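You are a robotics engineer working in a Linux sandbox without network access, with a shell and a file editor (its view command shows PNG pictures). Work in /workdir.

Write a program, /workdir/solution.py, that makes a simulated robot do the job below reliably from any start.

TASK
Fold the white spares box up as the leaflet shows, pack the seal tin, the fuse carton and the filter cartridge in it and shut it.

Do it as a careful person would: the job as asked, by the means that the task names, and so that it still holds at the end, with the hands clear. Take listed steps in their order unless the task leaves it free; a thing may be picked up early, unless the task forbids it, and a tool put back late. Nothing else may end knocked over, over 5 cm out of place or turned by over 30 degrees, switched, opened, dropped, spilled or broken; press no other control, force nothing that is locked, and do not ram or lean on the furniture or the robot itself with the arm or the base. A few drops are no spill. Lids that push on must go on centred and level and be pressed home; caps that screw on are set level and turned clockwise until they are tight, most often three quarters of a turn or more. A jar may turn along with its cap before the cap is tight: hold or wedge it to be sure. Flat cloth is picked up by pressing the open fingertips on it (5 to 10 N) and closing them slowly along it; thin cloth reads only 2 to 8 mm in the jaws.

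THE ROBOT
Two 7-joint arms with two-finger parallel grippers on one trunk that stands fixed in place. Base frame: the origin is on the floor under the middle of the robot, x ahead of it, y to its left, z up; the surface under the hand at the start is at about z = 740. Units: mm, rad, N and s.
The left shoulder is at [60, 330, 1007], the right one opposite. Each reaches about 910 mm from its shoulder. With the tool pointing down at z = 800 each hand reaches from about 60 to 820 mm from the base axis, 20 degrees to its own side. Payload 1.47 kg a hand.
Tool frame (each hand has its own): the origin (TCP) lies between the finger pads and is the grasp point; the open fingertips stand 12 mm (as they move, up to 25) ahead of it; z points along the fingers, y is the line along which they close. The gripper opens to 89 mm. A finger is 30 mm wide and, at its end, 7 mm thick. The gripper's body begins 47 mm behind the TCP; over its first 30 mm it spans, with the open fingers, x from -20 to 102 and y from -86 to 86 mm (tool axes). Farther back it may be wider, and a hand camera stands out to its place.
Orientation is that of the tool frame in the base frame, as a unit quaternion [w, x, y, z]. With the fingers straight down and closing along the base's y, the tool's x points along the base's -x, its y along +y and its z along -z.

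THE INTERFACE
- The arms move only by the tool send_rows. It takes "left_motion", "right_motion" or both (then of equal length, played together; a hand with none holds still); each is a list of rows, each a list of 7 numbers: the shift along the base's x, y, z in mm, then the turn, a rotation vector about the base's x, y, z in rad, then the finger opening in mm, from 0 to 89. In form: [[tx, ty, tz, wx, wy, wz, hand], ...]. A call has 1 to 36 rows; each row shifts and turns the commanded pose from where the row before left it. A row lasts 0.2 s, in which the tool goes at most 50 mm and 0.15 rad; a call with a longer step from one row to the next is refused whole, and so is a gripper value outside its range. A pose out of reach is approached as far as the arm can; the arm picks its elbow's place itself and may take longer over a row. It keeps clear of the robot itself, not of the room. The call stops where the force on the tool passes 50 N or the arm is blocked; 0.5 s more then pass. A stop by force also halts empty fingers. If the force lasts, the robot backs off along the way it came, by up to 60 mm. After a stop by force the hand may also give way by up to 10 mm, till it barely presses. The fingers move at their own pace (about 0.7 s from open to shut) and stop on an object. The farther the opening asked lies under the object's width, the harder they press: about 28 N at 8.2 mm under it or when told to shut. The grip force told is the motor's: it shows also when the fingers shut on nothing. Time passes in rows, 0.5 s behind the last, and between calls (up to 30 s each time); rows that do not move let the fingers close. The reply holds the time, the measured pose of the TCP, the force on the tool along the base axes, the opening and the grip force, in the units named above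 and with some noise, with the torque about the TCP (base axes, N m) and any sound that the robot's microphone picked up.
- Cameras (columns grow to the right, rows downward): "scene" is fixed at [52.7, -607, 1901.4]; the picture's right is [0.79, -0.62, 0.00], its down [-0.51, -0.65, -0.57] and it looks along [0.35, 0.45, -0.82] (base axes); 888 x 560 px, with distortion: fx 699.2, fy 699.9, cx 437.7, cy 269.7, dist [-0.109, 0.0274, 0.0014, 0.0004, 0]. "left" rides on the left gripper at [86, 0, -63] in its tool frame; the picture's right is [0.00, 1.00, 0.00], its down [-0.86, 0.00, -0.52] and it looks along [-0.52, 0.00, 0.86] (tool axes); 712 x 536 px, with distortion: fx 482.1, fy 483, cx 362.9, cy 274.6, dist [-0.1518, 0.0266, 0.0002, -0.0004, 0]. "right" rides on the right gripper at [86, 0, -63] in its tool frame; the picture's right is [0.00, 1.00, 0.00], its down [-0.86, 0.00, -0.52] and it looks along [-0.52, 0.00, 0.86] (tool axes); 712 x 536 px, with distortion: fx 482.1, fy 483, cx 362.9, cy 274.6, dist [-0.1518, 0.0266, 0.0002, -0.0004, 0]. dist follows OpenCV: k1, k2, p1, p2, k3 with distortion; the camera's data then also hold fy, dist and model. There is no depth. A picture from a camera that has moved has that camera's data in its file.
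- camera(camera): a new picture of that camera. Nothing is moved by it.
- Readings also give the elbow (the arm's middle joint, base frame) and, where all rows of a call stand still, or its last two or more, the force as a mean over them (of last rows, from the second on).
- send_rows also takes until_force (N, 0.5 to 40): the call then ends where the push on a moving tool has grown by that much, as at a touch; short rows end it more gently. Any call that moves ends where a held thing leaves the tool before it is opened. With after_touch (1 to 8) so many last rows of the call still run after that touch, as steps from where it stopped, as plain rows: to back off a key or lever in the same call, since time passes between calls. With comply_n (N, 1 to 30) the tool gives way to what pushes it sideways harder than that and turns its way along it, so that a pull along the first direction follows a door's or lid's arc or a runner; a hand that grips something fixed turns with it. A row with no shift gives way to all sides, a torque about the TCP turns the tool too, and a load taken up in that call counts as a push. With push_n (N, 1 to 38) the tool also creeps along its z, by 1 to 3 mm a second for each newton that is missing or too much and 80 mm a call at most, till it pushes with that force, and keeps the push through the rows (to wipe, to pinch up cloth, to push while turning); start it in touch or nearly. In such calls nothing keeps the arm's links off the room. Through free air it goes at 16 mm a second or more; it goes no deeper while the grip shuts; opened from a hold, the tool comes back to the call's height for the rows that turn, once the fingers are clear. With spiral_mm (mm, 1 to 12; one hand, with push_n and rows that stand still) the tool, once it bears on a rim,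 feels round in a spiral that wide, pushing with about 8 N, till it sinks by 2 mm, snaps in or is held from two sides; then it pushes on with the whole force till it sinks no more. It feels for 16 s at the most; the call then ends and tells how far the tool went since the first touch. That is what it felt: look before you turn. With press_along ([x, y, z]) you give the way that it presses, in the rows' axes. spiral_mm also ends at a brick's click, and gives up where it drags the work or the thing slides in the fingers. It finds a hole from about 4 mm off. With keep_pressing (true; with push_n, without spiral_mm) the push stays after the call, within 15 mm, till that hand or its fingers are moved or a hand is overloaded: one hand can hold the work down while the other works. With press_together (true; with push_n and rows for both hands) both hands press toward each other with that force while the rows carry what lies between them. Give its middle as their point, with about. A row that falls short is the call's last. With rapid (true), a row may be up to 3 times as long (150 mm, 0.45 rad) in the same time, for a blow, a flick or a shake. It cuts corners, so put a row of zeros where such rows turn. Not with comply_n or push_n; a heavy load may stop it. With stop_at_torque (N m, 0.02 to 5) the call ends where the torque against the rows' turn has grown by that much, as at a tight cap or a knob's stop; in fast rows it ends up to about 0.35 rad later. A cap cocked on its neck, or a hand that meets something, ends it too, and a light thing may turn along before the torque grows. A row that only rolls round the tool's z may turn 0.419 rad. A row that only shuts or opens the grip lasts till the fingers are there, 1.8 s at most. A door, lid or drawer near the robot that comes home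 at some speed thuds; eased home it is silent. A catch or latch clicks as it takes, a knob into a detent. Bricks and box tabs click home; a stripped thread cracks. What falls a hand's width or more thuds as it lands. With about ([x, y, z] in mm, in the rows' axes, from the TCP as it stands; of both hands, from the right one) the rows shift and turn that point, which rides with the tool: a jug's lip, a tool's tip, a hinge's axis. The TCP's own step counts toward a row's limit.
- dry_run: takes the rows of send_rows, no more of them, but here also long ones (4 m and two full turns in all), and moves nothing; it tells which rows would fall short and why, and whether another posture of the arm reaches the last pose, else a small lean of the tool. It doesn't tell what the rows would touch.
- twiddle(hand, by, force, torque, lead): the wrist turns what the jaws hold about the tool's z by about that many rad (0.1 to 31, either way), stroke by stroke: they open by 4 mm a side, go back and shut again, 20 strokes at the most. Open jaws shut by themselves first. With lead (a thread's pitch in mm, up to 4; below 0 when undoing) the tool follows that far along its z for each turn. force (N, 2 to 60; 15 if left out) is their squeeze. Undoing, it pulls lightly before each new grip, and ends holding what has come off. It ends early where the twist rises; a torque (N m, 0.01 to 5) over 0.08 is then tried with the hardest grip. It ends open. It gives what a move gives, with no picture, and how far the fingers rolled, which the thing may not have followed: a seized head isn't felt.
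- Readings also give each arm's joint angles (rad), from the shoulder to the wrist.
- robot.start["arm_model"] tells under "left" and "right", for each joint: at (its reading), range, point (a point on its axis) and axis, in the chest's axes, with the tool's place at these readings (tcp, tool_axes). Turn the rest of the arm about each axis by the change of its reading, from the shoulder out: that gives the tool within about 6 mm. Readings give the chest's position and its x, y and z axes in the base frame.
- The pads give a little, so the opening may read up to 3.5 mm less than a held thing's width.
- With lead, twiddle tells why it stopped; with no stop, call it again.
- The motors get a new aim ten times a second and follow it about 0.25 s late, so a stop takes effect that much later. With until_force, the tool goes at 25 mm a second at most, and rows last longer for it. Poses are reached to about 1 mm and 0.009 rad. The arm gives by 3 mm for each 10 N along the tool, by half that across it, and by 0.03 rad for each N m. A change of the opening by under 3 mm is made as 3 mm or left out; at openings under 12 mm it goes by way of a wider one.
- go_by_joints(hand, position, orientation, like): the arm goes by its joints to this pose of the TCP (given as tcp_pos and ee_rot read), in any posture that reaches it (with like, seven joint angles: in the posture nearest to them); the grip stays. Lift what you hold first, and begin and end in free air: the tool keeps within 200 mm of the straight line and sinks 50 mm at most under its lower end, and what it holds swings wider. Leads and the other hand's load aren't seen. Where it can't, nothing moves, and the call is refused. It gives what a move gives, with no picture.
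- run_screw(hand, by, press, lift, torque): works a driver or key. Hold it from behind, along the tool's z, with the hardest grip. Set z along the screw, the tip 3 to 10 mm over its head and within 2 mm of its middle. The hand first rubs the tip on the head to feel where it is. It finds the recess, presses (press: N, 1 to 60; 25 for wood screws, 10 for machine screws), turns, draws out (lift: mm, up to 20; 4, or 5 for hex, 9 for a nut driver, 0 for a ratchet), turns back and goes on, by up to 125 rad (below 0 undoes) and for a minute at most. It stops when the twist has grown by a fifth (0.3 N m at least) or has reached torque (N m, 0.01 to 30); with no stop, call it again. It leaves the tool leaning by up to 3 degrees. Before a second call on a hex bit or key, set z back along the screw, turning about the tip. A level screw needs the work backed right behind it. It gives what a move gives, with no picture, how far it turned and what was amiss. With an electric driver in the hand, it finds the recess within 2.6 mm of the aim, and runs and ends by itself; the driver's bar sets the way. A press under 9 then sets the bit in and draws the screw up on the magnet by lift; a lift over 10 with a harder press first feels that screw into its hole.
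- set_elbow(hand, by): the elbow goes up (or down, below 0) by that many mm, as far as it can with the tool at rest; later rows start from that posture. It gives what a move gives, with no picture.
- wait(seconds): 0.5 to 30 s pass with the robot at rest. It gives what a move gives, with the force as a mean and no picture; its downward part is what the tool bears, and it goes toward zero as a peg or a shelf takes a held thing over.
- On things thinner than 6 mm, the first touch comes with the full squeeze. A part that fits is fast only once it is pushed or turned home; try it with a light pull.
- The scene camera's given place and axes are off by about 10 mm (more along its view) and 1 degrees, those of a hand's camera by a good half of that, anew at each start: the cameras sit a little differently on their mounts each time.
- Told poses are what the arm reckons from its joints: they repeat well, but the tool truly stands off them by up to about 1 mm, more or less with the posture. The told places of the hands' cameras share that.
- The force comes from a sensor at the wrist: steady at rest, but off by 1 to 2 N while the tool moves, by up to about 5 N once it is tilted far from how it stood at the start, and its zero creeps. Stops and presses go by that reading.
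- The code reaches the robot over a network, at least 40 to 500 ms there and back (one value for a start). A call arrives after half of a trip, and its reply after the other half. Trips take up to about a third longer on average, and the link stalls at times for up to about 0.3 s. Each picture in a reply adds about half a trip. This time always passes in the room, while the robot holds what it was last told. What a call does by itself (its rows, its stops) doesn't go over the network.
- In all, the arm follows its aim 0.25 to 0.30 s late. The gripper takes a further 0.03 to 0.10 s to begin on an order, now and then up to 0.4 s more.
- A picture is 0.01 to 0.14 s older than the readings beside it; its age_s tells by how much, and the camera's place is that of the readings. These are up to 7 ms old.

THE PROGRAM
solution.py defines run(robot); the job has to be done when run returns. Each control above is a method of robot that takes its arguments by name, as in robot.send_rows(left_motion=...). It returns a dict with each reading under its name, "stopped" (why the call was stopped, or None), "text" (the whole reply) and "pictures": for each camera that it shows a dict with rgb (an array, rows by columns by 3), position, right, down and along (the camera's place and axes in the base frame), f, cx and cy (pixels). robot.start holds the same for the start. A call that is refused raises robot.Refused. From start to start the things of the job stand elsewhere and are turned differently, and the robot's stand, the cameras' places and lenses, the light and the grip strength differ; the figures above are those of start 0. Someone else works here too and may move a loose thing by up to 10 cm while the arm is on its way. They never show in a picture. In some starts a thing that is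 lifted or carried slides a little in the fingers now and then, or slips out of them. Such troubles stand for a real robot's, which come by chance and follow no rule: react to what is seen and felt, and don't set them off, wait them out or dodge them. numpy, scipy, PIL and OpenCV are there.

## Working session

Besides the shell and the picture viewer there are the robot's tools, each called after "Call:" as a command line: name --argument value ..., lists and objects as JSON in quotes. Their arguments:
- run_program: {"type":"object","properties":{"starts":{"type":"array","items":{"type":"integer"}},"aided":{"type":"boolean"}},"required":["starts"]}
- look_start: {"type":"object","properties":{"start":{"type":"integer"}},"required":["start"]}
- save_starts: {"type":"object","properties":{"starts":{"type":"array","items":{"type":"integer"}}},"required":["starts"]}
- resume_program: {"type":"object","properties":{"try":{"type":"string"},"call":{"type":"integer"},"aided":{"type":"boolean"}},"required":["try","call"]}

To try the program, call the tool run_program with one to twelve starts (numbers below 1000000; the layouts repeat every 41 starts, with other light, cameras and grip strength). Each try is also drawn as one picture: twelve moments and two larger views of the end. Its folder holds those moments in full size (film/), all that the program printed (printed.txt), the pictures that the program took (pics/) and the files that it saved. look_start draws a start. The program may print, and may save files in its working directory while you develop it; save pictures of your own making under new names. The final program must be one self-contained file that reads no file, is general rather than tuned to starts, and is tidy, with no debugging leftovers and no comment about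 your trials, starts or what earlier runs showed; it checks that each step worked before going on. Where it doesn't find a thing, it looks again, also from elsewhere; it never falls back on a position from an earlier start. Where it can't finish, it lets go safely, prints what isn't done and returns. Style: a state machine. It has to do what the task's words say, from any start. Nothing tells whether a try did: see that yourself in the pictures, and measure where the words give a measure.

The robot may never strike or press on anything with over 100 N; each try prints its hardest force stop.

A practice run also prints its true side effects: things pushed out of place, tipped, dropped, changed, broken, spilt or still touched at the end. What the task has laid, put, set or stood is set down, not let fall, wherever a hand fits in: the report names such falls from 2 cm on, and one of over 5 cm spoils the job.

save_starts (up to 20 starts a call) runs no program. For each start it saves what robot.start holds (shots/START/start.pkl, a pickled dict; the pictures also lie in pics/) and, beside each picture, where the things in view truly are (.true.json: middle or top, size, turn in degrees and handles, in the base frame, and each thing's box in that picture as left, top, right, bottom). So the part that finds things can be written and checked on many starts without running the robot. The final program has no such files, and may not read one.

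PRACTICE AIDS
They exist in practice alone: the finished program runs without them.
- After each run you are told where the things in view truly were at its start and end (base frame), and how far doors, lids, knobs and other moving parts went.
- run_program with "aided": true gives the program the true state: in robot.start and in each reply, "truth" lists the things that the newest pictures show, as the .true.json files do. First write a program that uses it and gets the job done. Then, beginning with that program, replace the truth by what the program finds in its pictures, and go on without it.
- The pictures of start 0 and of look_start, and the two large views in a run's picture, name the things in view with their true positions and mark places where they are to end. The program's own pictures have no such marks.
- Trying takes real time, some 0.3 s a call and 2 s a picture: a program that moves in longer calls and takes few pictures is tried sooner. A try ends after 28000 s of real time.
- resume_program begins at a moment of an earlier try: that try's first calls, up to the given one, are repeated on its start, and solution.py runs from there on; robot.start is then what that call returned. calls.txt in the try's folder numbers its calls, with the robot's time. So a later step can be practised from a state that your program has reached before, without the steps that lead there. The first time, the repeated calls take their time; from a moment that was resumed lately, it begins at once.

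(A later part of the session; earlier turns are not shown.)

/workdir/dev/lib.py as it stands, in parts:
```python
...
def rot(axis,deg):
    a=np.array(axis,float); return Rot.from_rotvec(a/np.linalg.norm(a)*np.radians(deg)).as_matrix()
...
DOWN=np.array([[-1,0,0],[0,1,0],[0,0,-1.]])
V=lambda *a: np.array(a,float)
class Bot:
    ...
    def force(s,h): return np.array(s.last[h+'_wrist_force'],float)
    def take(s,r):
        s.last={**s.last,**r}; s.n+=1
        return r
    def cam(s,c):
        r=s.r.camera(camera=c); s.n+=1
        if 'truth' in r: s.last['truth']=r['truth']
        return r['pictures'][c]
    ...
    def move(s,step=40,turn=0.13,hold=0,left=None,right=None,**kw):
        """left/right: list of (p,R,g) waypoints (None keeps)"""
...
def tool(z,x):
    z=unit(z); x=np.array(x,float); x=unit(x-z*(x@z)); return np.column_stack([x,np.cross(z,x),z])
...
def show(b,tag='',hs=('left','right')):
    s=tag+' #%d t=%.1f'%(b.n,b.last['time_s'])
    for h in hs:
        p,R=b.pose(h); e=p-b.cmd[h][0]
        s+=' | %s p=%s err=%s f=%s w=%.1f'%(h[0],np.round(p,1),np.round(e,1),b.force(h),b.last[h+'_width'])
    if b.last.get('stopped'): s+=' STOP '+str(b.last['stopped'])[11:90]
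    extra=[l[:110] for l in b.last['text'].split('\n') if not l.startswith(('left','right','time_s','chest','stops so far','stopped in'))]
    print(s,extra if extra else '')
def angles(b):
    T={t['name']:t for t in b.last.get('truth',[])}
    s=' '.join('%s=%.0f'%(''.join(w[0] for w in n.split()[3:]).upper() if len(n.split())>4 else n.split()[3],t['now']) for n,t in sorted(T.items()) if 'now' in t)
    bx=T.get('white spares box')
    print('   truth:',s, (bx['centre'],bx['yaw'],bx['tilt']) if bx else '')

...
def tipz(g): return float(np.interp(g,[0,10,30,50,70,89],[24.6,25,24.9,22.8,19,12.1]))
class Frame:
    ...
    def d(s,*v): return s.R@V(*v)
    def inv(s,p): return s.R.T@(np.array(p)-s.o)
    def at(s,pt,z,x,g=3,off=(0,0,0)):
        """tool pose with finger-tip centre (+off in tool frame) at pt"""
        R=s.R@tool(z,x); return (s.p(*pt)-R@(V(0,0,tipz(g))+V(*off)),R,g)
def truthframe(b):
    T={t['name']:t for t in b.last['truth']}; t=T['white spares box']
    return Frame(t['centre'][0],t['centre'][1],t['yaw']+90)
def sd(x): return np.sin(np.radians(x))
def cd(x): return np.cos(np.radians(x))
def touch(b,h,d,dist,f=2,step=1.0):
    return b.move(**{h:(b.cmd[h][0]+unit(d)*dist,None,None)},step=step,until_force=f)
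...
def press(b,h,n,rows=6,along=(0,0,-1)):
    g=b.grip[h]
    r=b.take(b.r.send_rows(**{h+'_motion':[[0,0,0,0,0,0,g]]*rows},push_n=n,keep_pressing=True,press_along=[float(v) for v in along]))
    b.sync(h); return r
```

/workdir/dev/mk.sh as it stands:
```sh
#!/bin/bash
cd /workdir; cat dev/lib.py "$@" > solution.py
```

Call:
run_program --starts '[0]' --aided true

```text
start 0: the program ran to its end; ended at 49 s after 19 calls; force stops 0; side effects: spares box is still touched; picture: runs/009_start0/film.png
truly, at the start (base frame, mm): white spares box middle [449.0, 150.0, 741.0], turned -84.0 degrees; seal tin middle [550.0, -46.0, 750.0], turned 47.0 degrees; white spares box inside top [450.0, 151.0, 743.0], turned -84.0 degrees; fuse carton middle [438.0, -118.0, 750.0], turned -50.0 degrees; filter cartridge middle [510.0, -211.0, 750.0], turned -146.0 degrees; white spares box front wall middle [357.0, 141.0, 741.0], turned to -0.0 degrees (shut 90.0, open 0.0); white spares box left side middle [438.0, 257.0, 741.0], turned to -0.0 degrees (shut 90.0, open 0.0); white spares box back wall middle [540.0, 160.0, 741.0], turned to -0.0 degrees (shut 90.0, open 0.0); white spares box wall top middle [328.0, 138.0, 741.0], turned to -0.0 degrees (shut 90.0, open 0.0); white spares box right side middle [460.0, 44.0, 741.0], turned to -0.0 degrees (shut 90.0, open 0.0); white spares box left front ear middle [346.0, 247.0, 741.0], turned to -0.0 degrees (shut 90.0, open 0.0); white spares box inner wall middle [300.0, 135.0, 741.0], turned to -0.0 degrees (shut 90.0, open 0.0); white spares box right front ear middle [368.0, 35.0, 741.0], turned to -0.0 degrees (shut 90.0, open 0.0); white spares box left back ear middle [529.0, 266.0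, 741.0], turned to 0.0 degrees (shut 90.0, open 0.0); white spares box right back ear middle [551.0, 53.0, 741.0], turned to 0.0 degrees (shut 90.0, open 0.0); white spares box lid middle [627.0, 169.0, 741.0], turned to -0.0 degrees (shut 90.0, open 0.0)
truly, at the end (base frame, mm): white spares box middle [449.0, 150.0, 741.0], turned -84.0 degrees; seal tin middle [550.0, -46.0, 750.0], turned 47.0 degrees; white spares box inside top [451.0, 150.0, 743.0], turned -84.0 degrees; fuse carton middle [438.0, -118.0, 750.0], turned -50.0 degrees; white spares box right side middle [460.0, 44.0, 742.0], turned to 2.0 degrees (shut 90.0, open 0.0); white spares box left side middle [438.0, 257.0, 742.0], turned to 0.1 degrees (shut 90.0, open 0.0); white spares box front wall middle [358.0, 141.0, 741.0], turned to 0.0 degrees (shut 90.0, open 0.0); white spares box back wall middle [541.0, 160.0, 741.0], turned to 0.1 degrees (shut 90.0, open 0.0); white spares box right front ear middle [368.0, 34.0, 742.0], turned to -0.0 degrees (shut 90.0, open 0.0); white spares box right back ear middle [552.0, 53.0, 742.0], turned to 0.0 degrees (shut 90.0, open 0.0); white spares box left back ear middle [530.0, 266.0, 742.0], turned to 0.0 degrees (shut 90.0, open 0.0); white spares box left front ear middle [346.0, 247.0, 742.0], turned to 0.0 degrees (shut 90.0, open 0.0); white spares box wall top middle [329.0, 138.0, 742.0], turned to -0.0 degrees (shut 90.0, open 0.0); white spares box inner wall middle [301.0, 135.0, 742.0], turned to -0.0 degrees (shut 90.0, open 0.0); white spares box lid middle [628.0, 168.0, 742.0], turned to -0.0 degrees (shut 90.0, open 0.0); white spares box right lid wing middle [640.0, 73.0, 742.0], turned to -0.0 degrees (shut 90.0, open 0.0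)
truly, parts that move: white spares box front wall turns from 90 (shut) to 0 (open) degrees: -0 at the start, -0 to -0 on the way, 0 at the end; white spares box left side turns from 90 (shut) to 0 (open) degrees: -0 at the start, -0 to 0.1 on the way, 0.1 at the end; white spares box back wall turns from 90 (shut) to 0 (open) degrees: -0 at the start, -0 to 0.1 on the way, 0.1 at the end; white spares box wall top turns from 90 (shut) to 0 (open) degrees: -0 at the start, -0 to -0 on the way, -0 at the end; white spares box right side turns from 90 (shut) to 0 (open) degrees: -0 at the start, -0 to 7.4 on the way, 2 at the end; white spares box left front ear turns from 90 (shut) to 0 (open) degrees: -0 at the start, -0 to -0 on the way, 0 at the end; white spares box inner wall turns from 90 (shut) to 0 (open) degrees: -0 at the start, -0 to -0 on the way, -0 at the end; white spares box right front ear turns from 90 (shut) to 0 (open) degrees: -0 at the start, -0 to -0 on the way, -0 at the end
84.0, 0)
[-8.61870796e-15 -1.32169576e+02  2.58564036e-01]
arc #6 t=14.3 | r p=[458.9  48.8 768.8] err=[ 0.2 -3.  -1.9] f=[ 1.  -5.6 -1.2] w=60.8 
   truth: BW=0 FW=0 IW=-0 LBE=0 LFE=0 LS=0 RBE=0 RFE=-0 RLW=-0 RS=7 WT=-0 ([449.0, 150.0, 741.0], -84.0, 0)
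arc #7 t=16.0 | r p=[458.   57.5 785.3] err=[-0.2  0.3 -0.4] f=[0.  0.2 0. ] w=60.1 
   truth: BW=0 FW=0 IW=-0 LBE=0 LFE=0 LS=0 lid=-0 RBE=0 RFE=-0 RS=2 WT=-0 ([449.0, 150.0, 741.0], -84.0, 0)
arc #8 t=17.6 | r p=[457.5  65.1 796.1] err=[0.1 0.6 0.9] f=[ 0.1  0.  -0.1] w=60.1 
   truth: BW=0 FW=0 IW=-0 LBE=0 LFE=0 LS=0 lid=-0 RBE=0 RFE=-0 RS=2 WT=-0 ([449.0, 150.0, 741.0], -84.0, 0)
arc #9 t=19.3 | r p=[456.   74.5 802.5] err=[-0.5  0.5 -0. ] f=[0.1 0.1 0.1] w=60.1 
   truth: BW=0 FW=0 IW=-0 LBE=0 LFE=0 LS=0 lid=-0 RBE=0 RFE=-0 RS=2 WT=-0 ([449.0, 150.0, 741.0], -84.0, 0)
off #10 t=20.5 | l p=[445.  189.1 763.9] err=[ 0.5 -0.1  0. ] f=[-3.2  1.4 17.7] w=0.0 | r p=[459.6  40.  807.2] err=[-0.3  0.2 -0.2] f=[0.  0.2 0.1] w=60.1 
   truth: BW=0 FW=0 IW=-0 LBE=0 LFE=0 LS=0 lid=-0 RBE=0 RFE=-0 RS=2 WT=-0 ([449.0, 150.0, 741.0], -84.0, 0)
   truth: BW=0 FW=0 IW=-0 LBE=0 LFE=0 LS=0 lid=-0 RBE=0 RFE=-0 RS=2 WT=-0 ([449.0, 150.0, 741.0], -84.0, 0)
to 90 #12 t=25.8 | r p=[459.1  48.1 786.2] err=[0.  0.  0.1] f=[-0.1 -0.3 -0.4] w=0.0 
   truth: BW=0 FW=0 IW=-0 LBE=0 LFE=0 LS=0 lid=-0 RBE=0 RFE=-0 RS=2 WT=-0 ([449.0, 150.0, 741.0], -84.0, 0)
 back #13 t=27.8 | r p=[464.3  -4.1 772.3] err=[-0.  -0.4  0.2] f=[ 0.1 -0.5 -0.3] w=0.0 
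   truth: BW=0 FW=0 IW=-0 LBE=0 LFE=0 LS=0 lid=-0 RBE=0 RFE=-0 RS=2 WT=-0 ([449.0, 150.0, 741.0], -84.0, 0)
to 120 #14 t=31.6 | r p=[457.6  64.8 786.4] err=[0.2 0.2 0.3] f=[ 0.  -0.2  0. ] w=0.0 
   truth: BW=0 FW=0 IW=-0 LBE=0 LFE=0 LS=0 lid=-0 RBE=0 RFE=-0 RS=2 WT=-0 ([449.0, 150.0, 741.0], -84.0, 0)
 back #15 t=34.6 | r p=[462.6   6.6 772.1] err=[-0.7  0.3 -0. ] f=[ 0.2 -0.3 -0.2] w=0.0 
   truth: BW=0 FW=0 IW=-0 LBE=0 LFE=0 LS=0 lid=-0 RBE=0 RFE=-0 RS=2 WT=-0 ([449.0, 150.0, 741.0], -84.0, 0)
to 150 #16 t=38.9 | r p=[455.5  80.2 778.3] err=[-0.3 -0.4 -0.4] f=[ 0.1 -0.2  0. ] w=0.0 
   truth: BW=0 FW=0 IW=-0 LBE=0 LFE=0 LS=0 lid=-0 RBE=0 RFE=-0 RS=2 WT=-0 ([449.0, 150.0, 741.0], -84.0, 0)
 back #17 t=41.9 | r p=[462.8   6.2 772.4] err=[-0.5 -0.1  0.3] f=[ 0.1 -0.3 -0.1] w=0.0 
   truth: BW=0 FW=0 IW=-0 LBE=0 LFE=0 LS=0 lid=-0 RBE=0 RFE=-0 RS=2 WT=-0 ([449.0, 150.0, 741.0], -84.0, 0)
   truth: BW=0 FW=0 IW=-0 LBE=0 LFE=0 LS=0 lid=-0 RBE=0 RFE=-0 RS=2 WT=-0 ([449.0, 150.0, 741.0], -84.0, 0)
```

```bash
cd /workdir; head -12 $(ls -d runs/* | tail -1)/printed.txt
```

```text
hold #3 t=6.2 | l p=[444.5 189.2 763.9] err=[0. 0. 0.] f=[-4.3  2.2 18.5] w=0.0 | r p=[459.2  44.7 765.7] err=[-0.2 -0.1  0.3] f=[-0.1  0.2  0. ] w=60.1 
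table #4 t=9.1 | l p=[444.6 189.1 763.9] err=[ 0.1 -0.1  0. ] f=[-4.   2.  18.4] w=0.0 | r p=[459.6  44.6 762.7] err=[ 0.2 -0.2  0. ] f=[ 0.1 -0.2  0.4] w=60.1 STOP row 10 (right hand): the force on the tool changed by as much as was asked; the 
edge #5 t=12.4 | l p=[444.7 189.1 763.9] err=[ 0.2 -0.1  0. ] f=[-3.9  1.8 18.3] w=0.0 | r p=[458.9  47.6 762.6] err=[-0.2 -0.  -0.1] f=[ 1.  -1.2  0. ] w=60.1 STOP row 12 (right hand): the force on the tool changed by as much as was asked; the 
   truth: BW=0 FW=0 IW=-0 LBE=0 LFE=0 LS=0 RBE=0 RFE=-0 RLW=-0 RS=0 WT=-0 ([449.0, 150.0, 741.0], -84.0, 0)
[-8.61870796e-15 -1.32169576e+02  2.58564036e-01]
arc #6 t=14.3 | r p=[458.9  48.8 768.8] err=[ 0.2 -3.  -1.9] f=[ 1.  -5.6 -1.2] w=60.8 
   truth: BW=0 FW=0 IW=-0 LBE=0 LFE=0 LS=0 RBE=0 RFE=-0 RLW=-0 RS=7 WT=-0 ([449.0, 150.0, 741.0], -84.0, 0)
arc #7 t=16.0 | r p=[458.   57.5 785.3] err=[-0.2  0.3 -0.4] f=[0.  0.2 0. ] w=60.1 
   truth: BW=0 FW=0 IW=-0 LBE=0 LFE=0 LS=0 lid=-0 RBE=0 RFE=-0 RS=2 WT=-0 ([449.0, 150.0, 741.0], -84.0, 0)
arc #8 t=17.6 | r p=[457.5  65.1 796.1] err=[0.1 0.6 0.9] f=[ 0.1  0.  -0.1] w=60.1 
   truth: BW=0 FW=0 IW=-0 LBE=0 LFE=0 LS=0 lid=-0 RBE=0 RFE=-0 RS=2 WT=-0 ([449.0, 150.0, 741.0], -84.0, 0)
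arc #9 t=19.3 | r p=[456.   74.5 802.5] err=[-0.5  0.5 -0. ] f=[0.1 0.1 0.1] w=60.1 
```

```bash
cd /workdir; cat > dev/e4.py <<'E'
def run(robot):
    b=Bot(robot); F=Frame(449,150,5.8); b.grip['left']=0; b.grip['right']=60
    def P(l,h,g=60,lean=3): return F.at((0,l,h),(0,sd(lean),-cd(lean)),(-1,0,0),g,(0,-g/2,0))
    b.move(right=[P(-135,30),P(-135,2)])
    touch(b,'right',-Z,10,2,0.5); show(b,'table')
    touch(b,'right',F.d(0,1,0),15,3,0.5); show(b,'edge'); angles(b)
    e=F.inv(b.cmd['right'][0]+b.cmd['right'][1]@V(0,-30,tipz(60))); print(e)
    r=49.5; dl=2.5
    for t in (2,6,10,13,16,19,22,26,30,35,40,50,60):
        w=P(e[1]+r-(r-dl)*cd(t),e[2]+(r-dl)*(sd(t)-sd(2)))
        b.move(right=w,step=5); show(b,'arc %d'%t,['right']); angles(b)
        if abs(b.force('right')[1])<0.6: break
    b.cam('right')
E
sed -i "s/    print('   truth:',s, (bx\['centre'\],bx\['yaw'\],bx\['tilt'\]) if bx else '')/    print('     ',' '.join(w for w in s.split() if not w.endswith(('=0','=-0'))), (bx['centre'],bx['yaw'],bx['tilt']) if bx else '')/; s/'%s=%.0f'/'%s=%g'/" dev/lib.py
dev/mk.sh dev/e4.py
```

```text
(no output)
```

Call:
resume_program --try "009_start0" --call 7 --aided true

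```text
start 0: the program ran to its end; ended at 32 s after 12 calls; force stops 0; side effects: spares box is still touched; picture: runs/010_start0/film.png
truly, at the start (base frame, mm): white spares box middle [449.0, 150.0, 741.0], turned -84.0 degrees; seal tin middle [550.0, -46.0, 750.0], turned 47.0 degrees; white spares box inside top [450.0, 151.0, 743.0], turned -84.0 degrees; fuse carton middle [438.0, -118.0, 750.0], turned -50.0 degrees; filter cartridge middle [510.0, -211.0, 750.0], turned -146.0 degrees; white spares box front wall middle [357.0, 141.0, 741.0], turned to -0.0 degrees (shut 90.0, open 0.0); white spares box left side middle [438.0, 257.0, 741.0], turned to -0.0 degrees (shut 90.0, open 0.0); white spares box back wall middle [540.0, 160.0, 741.0], turned to -0.0 degrees (shut 90.0, open 0.0); white spares box wall top middle [328.0, 138.0, 741.0], turned to -0.0 degrees (shut 90.0, open 0.0); white spares box right side middle [460.0, 44.0, 741.0], turned to -0.0 degrees (shut 90.0, open 0.0); white spares box left front ear middle [346.0, 247.0, 741.0], turned to -0.0 degrees (shut 90.0, open 0.0); white spares box inner wall middle [300.0, 135.0, 741.0], turned to -0.0 degrees (shut 90.0, open 0.0); white spares box right front ear middle [368.0, 35.0, 741.0], turned to -0.0 degrees (shut 90.0, open 0.0); white spares box left back ear middle [529.0, 266.0, 741.0], turned to 0.0 degrees (shut 90.0, open 0.0); white spares box right back ear middle [551.0, 53.0, 741.0], turned to 0.0 degrees (shut 90.0, open 0.0); white spares box lid middle [627.0, 169.0, 741.0], turned to -0.0 degrees (shut 90.0, open 0.0)
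truly, at the end (base frame, mm): white spares box middle [449.0, 150.0, 741.0], turned -84.0 degrees; seal tin middle [550.0, -46.0, 750.0], turned 47.0 degrees; white spares box inside top [451.0, 151.0, 743.0], turned -84.0 degrees; fuse carton middle [438.0, -118.0, 750.0], turned -50.0 degrees; filter cartridge middle [510.0, -211.0, 750.0], turned -146.0 degrees; white spares box right side middle [460.0, 44.0, 743.0], turned to 2.6 degrees (shut 90.0, open 0.0); white spares box left side middle [438.0, 257.0, 741.0], turned to 0.1 degrees (shut 90.0, open 0.0); white spares box right back ear middle [551.0, 53.0, 743.0], turned to 0.0 degrees (shut 90.0, open 0.0); white spares box right front ear middle [368.0, 35.0, 743.0], turned to -0.0 degrees (shut 90.0, open 0.0); white spares box front wall middle [357.0, 141.0, 741.0], turned to 0.0 degrees (shut 90.0, open 0.0); white spares box back wall middle [541.0, 160.0, 741.0], turned to 0.1 degrees (shut 90.0, open 0.0); white spares box left front ear middle [346.0, 247.0, 742.0], turned to 0.0 degrees (shut 90.0, open 0.0); white spares box left back ear middle [530.0, 266.0, 742.0], turned to 0.0 degrees (shut 90.0, open 0.0); white spares box wall top middle [329.0, 138.0, 742.0], turned to -0.0 degrees (shut 90.0, open 0.0); white spares box inner wall middle [300.0, 135.0, 742.0], turned to -0.0 degrees (shut 90.0, open 0.0); white spares box lid middle [628.0, 169.0, 742.0], turned to -0.0 degrees (shut 90.0, open 0.0)
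truly, parts that move: white spares box front wall turns from 90 (shut) to 0 (open) degrees: -0 at the start, -0 to -0 on the way, 0 at the end; white spares box left side turns from 90 (shut) to 0 (open) degrees: -0 at the start, -0 to 0.1 on the way, 0.1 at the end; white spares box back wall turns from 90 (shut) to 0 (open) degrees: -0 at the start, -0 to 0.1 on the way, 0.1 at the end; white spares box wall top turns from 90 (shut) to 0 (open) degrees: -0 at the start, -0 to -0 on the way, -0 at the end; white spares box right side turns from 90 (shut) to 0 (open) degrees: -0 at the start, -0 to 16.4 on the way, 2.6 at the end; white spares box left front ear turns from 90 (shut) to 0 (open) degrees: -0 at the start, -0 to -0 on the way, 0 at the end; white spares box inner wall turns from 90 (shut) to 0 (open) degrees: -0 at the start, -0 to -0 on the way, -0 at the end; white spares box right front ear turns from 90 (shut) to 0 (open) degrees: -0 at the start, -0 to -0 on the way, -0 at the end
table #2 t=19.5 | l p=[444.9 189.2 764. ] err=[ 0.1 -0.1  0. ] f=[-3.4  1.6 17.8] w=0.0 | r p=[459.8  43.8 763.3] err=[ 0.1 -0.6  0. ] f=[-0.3  0.2  0.7] w=60.1 STOP row 5 (right hand): the force on the tool changed by as much as was asked; the  
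edge #3 t=22.8 | l p=[444.9 189.2 764. ] err=[ 0.1 -0.1  0. ] f=[-3.5  1.4 18. ] w=0.0 | r p=[458.7  47.6 763.2] err=[-0.7 -0.1 -0.1] f=[ 0.8 -1.3 -0.2] w=60.1 STOP row 12 (right hand): the force on the tool changed by as much as was asked; the 
      LS=0.1 RS=2.1 ([449.0, 150.0, 741.0], -84.0, 0)
[ 2.84590290e-14 -1.31721095e+02  8.58564036e-01]
arc 2 #4 t=23.9 | r p=[458.7  48.1 763. ] err=[-0.4 -2.1 -0.3] f=[ 0.6 -3.8  0.4] w=60.8 
      LS=0.1 RS=2.1 ([449.0, 150.0, 741.0], -84.0, 0)
arc 6 #5 t=24.9 | r p=[458.8  48.  765.3] err=[-0.3 -2.4 -1.3] f=[ 0.6 -4.1 -0.5] w=60.8 
      BW=0.1 LS=0.1 RS=4.7 ([449.0, 150.0, 741.0], -84.0, 0)
arc 10 #6 t=26.1 | r p=[458.9  48.3 768.6] err=[-0.2 -2.6 -1.2] f=[ 0.6 -3.8 -1.1] w=60.5 
      BW=0.1 LS=0.1 RS=8.4 ([449.0, 150.0, 741.0], -84.0, 0)
arc 13 #7 t=27.1 | r p=[458.8  48.6 770.5] err=[-0.2 -2.8 -1.7] f=[ 0.4 -4.1 -1.4] w=60.5 
      BW=0.1 LS=0.1 RS=10.7 ([449.0, 150.0, 741.0], -84.0, 0)
arc 16 #8 t=28.3 | r p=[458.9  49.  772.7] err=[-0.1 -3.  -1.9] f=[ 0.6 -3.8 -1.6] w=60.5 
      BW=0.1 LS=0.1 RS=12.9 ([449.0, 150.0, 741.0], -84.0, 0)
arc 19 #9 t=29.3 | r p=[458.8  49.3 774.2] err=[-0.1 -3.4 -2.8] f=[ 0.1 -4.6 -1.7] w=60.8 
      BW=0.1 LS=0.1 RS=14.4 ([449.0, 150.0, 741.0], -84.0, 0)
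arc 22 #10 t=30.4 | r p=[458.8  50.1 776.7] err=[ 0.  -3.5 -2.6] f=[ 0.7 -4.9 -1.7] w=60.8 
      BW=0.1 LS=0.1 RS=16.4 ([449.0, 150.0, 741.0], -84.0, 0)
arc 26 #11 t=31.5 | r p=[458.   55.3 781.8] err=[-0.7  0.4 -0.5] f=[ 0.2 -0.5  0. ] w=60.1 
      BW=0.1 LS=0.1 RS=2.6 ([449.0, 150.0, 741.0], -84.0, 0)
```

```bash
cd /workdir; cat $(ls -d runs/* | tail -1)/printed.txt
```

```text
table #2 t=19.5 | l p=[444.9 189.2 764. ] err=[ 0.1 -0.1  0. ] f=[-3.4  1.6 17.8] w=0.0 | r p=[459.8  43.8 763.3] err=[ 0.1 -0.6  0. ] f=[-0.3  0.2  0.7] w=60.1 STOP row 5 (right hand): the force on the tool changed by as much as was asked; the  
edge #3 t=22.8 | l p=[444.9 189.2 764. ] err=[ 0.1 -0.1  0. ] f=[-3.5  1.4 18. ] w=0.0 | r p=[458.7  47.6 763.2] err=[-0.7 -0.1 -0.1] f=[ 0.8 -1.3 -0.2] w=60.1 STOP row 12 (right hand): the force on the tool changed by as much as was asked; the 
      LS=0.1 RS=2.1 ([449.0, 150.0, 741.0], -84.0, 0)
[ 2.84590290e-14 -1.31721095e+02  8.58564036e-01]
arc 2 #4 t=23.9 | r p=[458.7  48.1 763. ] err=[-0.4 -2.1 -0.3] f=[ 0.6 -3.8  0.4] w=60.8 
      LS=0.1 RS=2.1 ([449.0, 150.0, 741.0], -84.0, 0)
arc 6 #5 t=24.9 | r p=[458.8  48.  765.3] err=[-0.3 -2.4 -1.3] f=[ 0.6 -4.1 -0.5] w=60.8 
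      BW=0.1 LS=0.1 RS=4.7 ([449.0, 150.0, 741.0], -84.0, 0)
arc 10 #6 t=26.1 | r p=[458.9  48.3 768.6] err=[-0.2 -2.6 -1.2] f=[ 0.6 -3.8 -1.1] w=60.5 
      BW=0.1 LS=0.1 RS=8.4 ([449.0, 150.0, 741.0], -84.0, 0)
arc 13 #7 t=27.1 | r p=[458.8  48.6 770.5] err=[-0.2 -2.8 -1.7] f=[ 0.4 -4.1 -1.4] w=60.5 
      BW=0.1 LS=0.1 RS=10.7 ([449.0, 150.0, 741.0], -84.0, 0)
arc 16 #8 t=28.3 | r p=[458.9  49.  772.7] err=[-0.1 -3.  -1.9] f=[ 0.6 -3.8 -1.6] w=60.5 
      BW=0.1 LS=0.1 RS=12.9 ([449.0, 150.0, 741.0], -84.0, 0)
arc 19 #9 t=29.3 | r p=[458.8  49.3 774.2] err=[-0.1 -3.4 -2.8] f=[ 0.1 -4.6 -1.7] w=60.8 
      BW=0.1 LS=0.1 RS=14.4 ([449.0, 150.0, 741.0], -84.0, 0)
arc 22 #10 t=30.4 | r p=[458.8  50.1 776.7] err=[ 0.  -3.5 -2.6] f=[ 0.7 -4.9 -1.7] w=60.8 
      BW=0.1 LS=0.1 RS=16.4 ([449.0, 150.0, 741.0], -84.0, 0)
arc 26 #11 t=31.5 | r p=[458.   55.3 781.8] err=[-0.7  0.4 -0.5] f=[ 0.2 -0.5  0. ] w=60.1 
      BW=0.1 LS=0.1 RS=2.6 ([449.0, 150.0, 741.0], -84.0, 0)
```

```bash
cd /workdir; cat > dev/e4.py <<'E'
def run(robot):
    b=Bot(robot); F=Frame(449,150,5.8); b.grip['left']=0; b.grip['right']=60
    def P(l,h,g=60,lean=3): return F.at((0,l,h),(0,sd(lean),-cd(lean)),(-1,0,0),g,(0,-g/2,0))
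    b.move(right=[P(-135,30),P(-135,2)])
    touch(b,'right',-Z,10,2,0.5)
    touch(b,'right',F.d(0,1,0),15,3,0.5); show(b,'edge'); angles(b)
    e=F.inv(b.cmd['right'][0]+b.cmd['right'][1]@V(0,-30,tipz(60))); print(e)
    r=49.5; dl=6
    for t in (2,12,22,30,40,50,60,70):
        w=P(e[1]+r-(r-dl)*cd(t),e[2]+(r-dl)*(sd(t)-sd(2)))
        b.move(right=w,step=3); show(b,'arc %d'%t,['right']); angles(b)
        if np.linalg.norm(b.force('right'))<0.8: return
    Q=lambda l,h,lean=35:F.at((0,l,h),(0,sd(lean),-cd(lean)),(-1,0,0),0,(0,7,0))
    b.move(right=[P(-110,60),P(-140,45)]); show(b,'off'); angles(b)
    b.move(right=Q(-140,16)); angles(b)
    for t in (90,120,150):
        h=30 if t<140 else 18
        l=-81.5-(h-1.3)/np.tan(np.radians(t))-1.3/sd(t)
        w=[Q(-100,16),Q(-83,30)]+([Q(l,30)] if t==120 else [Q(-60,30,20),Q(l,h,20)] if t==150 else [])
        b.move(right=w,step=7,hold=2); show(b,'to %d'%t,['right']); angles(b)
        b.move(right=[Q(-70,45),Q(-125,30),Q(-125,16)] if t>90 else Q(-135,16),step=10); show(b,' back',['right']); angles(b)
    b.take(robot.wait(seconds=6)); angles(b)
    b.cam('right')
E
dev/mk.sh dev/e4.py
```

```text
(no output)
```

Call:
resume_program --try "009_start0" --call 7 --aided true

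```text
start 0: the program ran to its end; ended at 65 s after 21 calls; force stops 0; side effects: spares box is still touched; picture: runs/011_start0/film.png
truly, at the start (base frame, mm): white spares box middle [449.0, 150.0, 741.0], turned -84.0 degrees; seal tin middle [550.0, -46.0, 750.0], turned 47.0 degrees; white spares box inside top [450.0, 151.0, 743.0], turned -84.0 degrees; fuse carton middle [438.0, -118.0, 750.0], turned -50.0 degrees; filter cartridge middle [510.0, -211.0, 750.0], turned -146.0 degrees; white spares box front wall middle [357.0, 141.0, 741.0], turned to -0.0 degrees (shut 90.0, open 0.0); white spares box left side middle [438.0, 257.0, 741.0], turned to -0.0 degrees (shut 90.0, open 0.0); white spares box back wall middle [540.0, 160.0, 741.0], turned to -0.0 degrees (shut 90.0, open 0.0); white spares box wall top middle [328.0, 138.0, 741.0], turned to -0.0 degrees (shut 90.0, open 0.0); white spares box right side middle [460.0, 44.0, 741.0], turned to -0.0 degrees (shut 90.0, open 0.0); white spares box left front ear middle [346.0, 247.0, 741.0], turned to -0.0 degrees (shut 90.0, open 0.0); white spares box inner wall middle [300.0, 135.0, 741.0], turned to -0.0 degrees (shut 90.0, open 0.0); white spares box right front ear middle [368.0, 35.0, 741.0], turned to -0.0 degrees (shut 90.0, open 0.0); white spares box left back ear middle [529.0, 266.0, 741.0], turned to 0.0 degrees (shut 90.0, open 0.0); white spares box right back ear middle [551.0, 53.0, 741.0], turned to 0.0 degrees (shut 90.0, open 0.0); white spares box lid middle [627.0, 169.0, 741.0], turned to -0.0 degrees (shut 90.0, open 0.0)
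truly, at the end (base frame, mm): white spares box middle [453.0, 162.0, 741.0], turned -83.0 degrees; seal tin middle [550.0, -46.0, 750.0], turned 47.0 degrees; white spares box inside top [454.0, 163.0, 743.0], turned -83.0 degrees; fuse carton middle [438.0, -118.0, 750.0], turned -50.0 degrees; white spares box right side middle [465.0, 70.0, 765.0], turned to 63.8 degrees (shut 90.0, open 0.0); white spares box left side middle [439.0, 269.0, 742.0], turned to 0.1 degrees (shut 90.0, open 0.0); white spares box front wall middle [361.0, 150.0, 742.0], turned to 0.1 degrees (shut 90.0, open 0.0); white spares box back wall middle [544.0, 174.0, 741.0], turned to 0.1 degrees (shut 90.0, open 0.0); white spares box right front ear middle [373.0, 58.0, 764.0], turned to -0.0 degrees (shut 90.0, open 0.0); white spares box right back ear middle [556.0, 82.0, 764.0], turned to 0.0 degrees (shut 90.0, open 0.0); white spares box left front ear middle [347.0, 256.0, 742.0], turned to 0.0 degrees (shut 90.0, open 0.0); white spares box left back ear middle [530.0, 280.0, 742.0], turned to 0.2 degrees (shut 90.0, open 0.0); white spares box wall top middle [333.0, 147.0, 742.0], turned to -0.0 degrees (shut 90.0, open 0.0); white spares box inner wall middle [304.0, 143.0, 742.0], turned to -0.0 degrees (shut 90.0, open 0.0); white spares box lid middle [630.0, 186.0, 742.0], turned to -0.1 degrees (shut 90.0, open 0.0); white spares box left lid wing middle [621.0, 281.0, 742.0], turned to 0.0 degrees (shut 90.0, open 0.0)
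truly, parts that move: white spares box front wall turns from 90 (shut) to 0 (open) degrees: -0 at the start, -0 to 0.1 on the way, 0.1 at the end; white spares box left side turns from 90 (shut) to 0 (open) degrees: -0 at the start, -0 to 0.1 on the way, 0.1 at the end; white spares box back wall turns from 90 (shut) to 0 (open) degrees: -0 at the start, -0 to 0.1 on the way, 0.1 at the end; white spares box wall top turns from 90 (shut) to 0 (open) degrees: -0 at the start, -0 to -0 on the way, -0 at the end; white spares box right side turns from 90 (shut) to 0 (open) degrees: -0 at the start, -0 to 124.4 on the way, 63.8 at the end; white spares box left front ear turns from 90 (shut) to 0 (open) degrees: -0 at the start, -0 to 0.1 on the way, 0 at the end; white spares box inner wall turns from 90 (shut) to 0 (open) degrees: -0 at the start, -0 to -0 on the way, -0 at the end; white spares box right front ear turns from 90 (shut) to 0 (open) degrees: -0 at the start, -0 to -0 on the way, -0 at the end
0, 741.0], -84.0, 0)
arc 12 #5 t=25.7 | r p=[459.   49.  768.6] err=[ 0.3 -5.6 -2.2] f=[ 0.  -7.7 -0.5] w=61.2 
      BW=0.1 LS=0.1 RS=8.8 ([449.0, 150.0, 741.0], -84.0, 0)
arc 22 #6 t=27.2 | r p=[459.3  50.9 775.6] err=[ 0.8 -5.9 -2.5] f=[ 0.  -8.6 -1.1] w=61.6 
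      BW=0.1 LS=0.1 RS=16.9 ([449.0, 151.0, 741.0], -84.0, 0)
arc 30 #7 t=28.7 | r p=[459.1  53.  781.4] err=[ 0.9 -6.4 -2.1] f=[ 0.9 -9.1 -0.3] w=61.6 
      BW=0.1 LS=0.1 RS=23.7 ([450.0, 151.0, 741.0], -84.0, 0)
arc 40 #8 t=30.1 | r p=[459.   57.5 788.5] err=[ 1.2 -6.3 -1.2] f=[-0.3 -9.6  1.9] w=61.6 
      BW=0.1 LS=0.1 RS=33.2 ([450.0, 151.0, 741.0], -84.0, 0)
arc 50 #9 t=31.6 | r p=[458.6  62.8 795.1] err=[ 1.4 -6.3 -0. ] f=[ -0.6 -10.    4.3] w=62.0 
      BW=0.1 LS=0.1 RS=42.9 ([450.0, 151.0, 741.0], -84.0, 0)
arc 60 #10 t=33.2 | r p=[457.8  70.6 801.8] err=[ 1.2 -4.7  2.3] f=[ -2.3 -10.3   8.1] w=62.4 
      BW=0.1 LS=0.1 RS=54.7 ([450.0, 151.0, 741.0], -84.0, 0)
arc 70 #11 t=34.7 | r p=[457.   78.9 806.8] err=[ 1.1 -3.2  4.1] f=[-2.2 -8.2  9.6] w=62.0 
      BW=0.1 LS=0.1 RS=65.9 ([450.0, 151.0, 741.0], -84.0, 0)
off #12 t=36.2 | l p=[445.8 190.2 764. ] err=[1.  0.9 0. ] f=[-2.5  2.8 17.7] w=0.0 | r p=[459.2  39.5 807. ] err=[-1.   0.1 -0.4] f=[0.2 0.1 0.1] w=60.1 
      BW=0.1 LS=0.1 RS=30.6 ([450.0, 151.0, 741.0], -84.0, 0)
      BW=0.1 LS=0.1 RS=23 ([450.0, 151.0, 741.0], -84.0, 0)
to 90 #14 t=41.5 | r p=[466.1  42.6 794.6] err=[ 6.7 -5.1  8.5] f=[  0.8 -13.8  17.8] w=0.0 
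      BW=0.1 FW=0.1 LFE=0.1 LS=0.1 lid=-0.1 RS=62.3 ([452.0, 163.0, 741.0], -82.0, 0)
 back #15 t=43.6 | r p=[463.8  -3.6 772. ] err=[-0.8  0.5 -0.1] f=[ 0.1 -0.3 -0.1] w=0.0 
      BW=0.1 FW=0.1 LFE=0.1 LS=0.1 lid=-0.1 RS=31.9 ([453.0, 163.0, 741.0], -83.0, 0)
to 120 #16 t=47.3 | r p=[457.2  64.3 786.4] err=[-0.5  0.1  0.3] f=[-1.3 -3.4 -0.2] w=0.0 
      BW=0.1 FW=0.1 LFE=0.1 LS=0.1 lid=-0.1 RS=96.8 ([453.0, 163.0, 741.0], -83.0, 0)
 back #17 t=50.1 | r p=[463.1   6.  772.4] err=[-0.5  0.1  0.3] f=[-0.2 -0.3 -0.1] w=0.0 
      BW=0.1 FW=0.1 LFE=0.1 LS=0.1 lid=-0.1 RS=49.1 ([453.0, 163.0, 741.0], -83.0, 0)
to 150 #18 t=54.4 | r p=[456.9  80.1 781.6] err=[ 0.8 -0.1  2.9] f=[ 0.5 -2.7  4.8] w=0.0 
      BW=0.1 FW=0.1 LS=0.1 lid=-0.1 RS=124.4 ([453.0, 163.0, 741.0], -83.0, 0)
 back #19 t=57.6 | r p=[463.1   5.9 771.3] err=[-0.5  0.  -0.8] f=[-0.1  0.1 -0.1] w=0.0 
      BW=0.1 FW=0.1 LS=0.1 lid=-0.1 RS=63.8 ([453.0, 163.0, 741.0], -83.0, 0)
      BW=0.1 FW=0.1 LS=0.1 lid=-0.1 RS=63.8 ([453.0, 162.0, 741.0], -83.0, 0)
```

```bash
cd /workdir; head -8 $(ls -d runs/* | tail -1)/printed.txt
```

```text
edge #3 t=22.8 | l p=[444.9 189.2 764. ] err=[ 0.1 -0.1  0. ] f=[-3.5  1.4 18. ] w=0.0 | r p=[458.7  47.6 763.2] err=[-0.7 -0.1 -0.1] f=[ 0.8 -1.3 -0.2] w=60.1 STOP row 12 (right hand): the force on the tool changed by as much as was asked; the 
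      LS=0.1 RS=2.1 ([449.0, 150.0, 741.0], -84.0, 0)
[ 2.84590290e-14 -1.31721095e+02  8.58564036e-01]
arc 2 #4 t=24.2 | r p=[458.9  48.5 762.4] err=[ 0.1 -5.2 -0.9] f=[-0.3 -8.   1.4] w=61.6 
      BW=0.1 LS=0.1 RS=1.8 ([449.0, 150.0, 741.0], -84.0, 0)
arc 12 #5 t=25.7 | r p=[459.   49.  768.6] err=[ 0.3 -5.6 -2.2] f=[ 0.  -7.7 -0.5] w=61.2 
      BW=0.1 LS=0.1 RS=8.8 ([449.0, 150.0, 741.0], -84.0, 0)
arc 22 #6 t=27.2 | r p=[459.3  50.9 775.6] err=[ 0.8 -5.9 -2.5] f=[ 0.  -8.6 -1.1] w=61.6 
```

```bash
cd /workdir; cat > dev/ops.py <<'E'
SIDE={'left':1,'right':-1}
OTHER={'left':'right','right':'left'}
def pad(F,H,u,cam,du,z,lean,g):
    """outer pad's tip edge at H+du*u, height z; hand leaning outward"""
    u=V(*u); zt=-u*sd(lean)-Z*cd(lean); Rl=tool(zt,cam); s=np.sign(Rl[:,1]@u)
    return F.at(V(*H)+u*du+Z*z,zt,cam,g,(0,s*g/2,0))
def padpos(b,F,h,H,u):
    p,R=b.cmd[h]; g=b.grip[h]; s=np.sign(R[:,1]@F.d(*u))
    q=F.inv(p+R@V(0,s*g/2,tipz(g)))-V(*H); return q@V(*u),q[2]
def go(b,h,w,**kw): return b.move(**{h:w},**kw)
def lift(b,F,h,H,u,cam,r,top,dl=6):
    P=lambda du,z,lean=3,g=60:pad(F,H,u,cam,du,z,lean,g)
    go(b,h,[P(r+4,25),P(r+4,3.5)],step=15)
    touch(b,h,-Z,8,2,0.8); show(b,'table',[h])
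    touch(b,h,-F.d(*u),10,3,0.8); show(b,'edge',[h])
    e,z=padpos(b,F,h,H,u); print('edge at',e,z)
    w=[P(e-r+(r-dl)*cd(t),z+(r-dl)*sd(t)) for t in [0,0,0,*np.arange(5,top+1,5)]]
    go(b,h,w,step=5); show(b,'lifted',[h]); angles(b)
    return e,z
def flatten(b,F,h,H,u,cam,r,t0):
    P=lambda du,z,lean=3,g=60:pad(F,H,u,cam,du,z,lean,g)
    du,z=padpos(b,F,h,H,u)
    go(b,h,[P(du+8,z+8),P(r+8,z+4,6,45),P(r+4,5,10,40)],step=15); show(b,'released',[h]); angles(b)
    w=[]
    for t in np.arange(t0,171,10):
        lam=np.interp(t,[80,150],[10,30]); g=np.interp(t,[50,110],[40,20])
        c=V(cd(t),sd(t)); n=V(sd(t),-cd(t))
        q=r*c+1.5*n-12*V(sd(lam),cd(lam)) if t<80 else (r-12)*c+1.5*n
        if t>150: q=q+7*sd(t-150)*n
        w.append(P(q[0],max(3,q[1]+1.5),lam,g))
    k=len(w)//2
    go(b,h,w[:k],step=8); show(b,'half',[h]); angles(b)
    go(b,h,w[k:],step=8); show(b,'over',[h]); angles(b)
E
cat > dev/e5.py <<'E'
def run(robot):
    b=Bot(robot); F=truthframe(b); A=(1,0,0)
    Lh=lambda z:F.at((0,25,z),(0,-sd(35),-cd(35)),A,0)
    b.move(left=[(V(450,250,1000),rot(Z,90)@DOWN,0),(V(450,250,950),rot(Z,180)@DOWN,0)],right=[(V(420,-120,1000),rot(Z,-90)@DOWN,60),(V(430,-50,950),rot(Z,-180)@DOWN,60)],turn=0.145); show(b,'turned')
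    b.move(left=Lh(30),right=pad(F,(0,-81.5,0),(0,-1,0),A,54,30,3,60)); b.move(left=Lh(8)); press(b,'left',18,4); show(b,'hold')
    lift(b,F,'right',(0,-81.5,0),(0,-1,0),A,49.5,55)
    flatten(b,F,'right',(0,-81.5,0),(0,-1,0),A,49.5,20)
    press(b,'right',10,4); show(b,'flat'); angles(b)
    b.cam('right'); b.cam('scene')
    go(b,'right',[pad(F,(0,-81.5,0),(0,-1,0),A,-30,40,30,20),pad(F,(0,-81.5,0),(0,-1,0),A,10,65,30,20)],step=15); show(b,'free'); angles(b)
    print(b.last['text'])
E
dev/mk.sh dev/ops.py dev/e5.py
```

```text
(no output)
```

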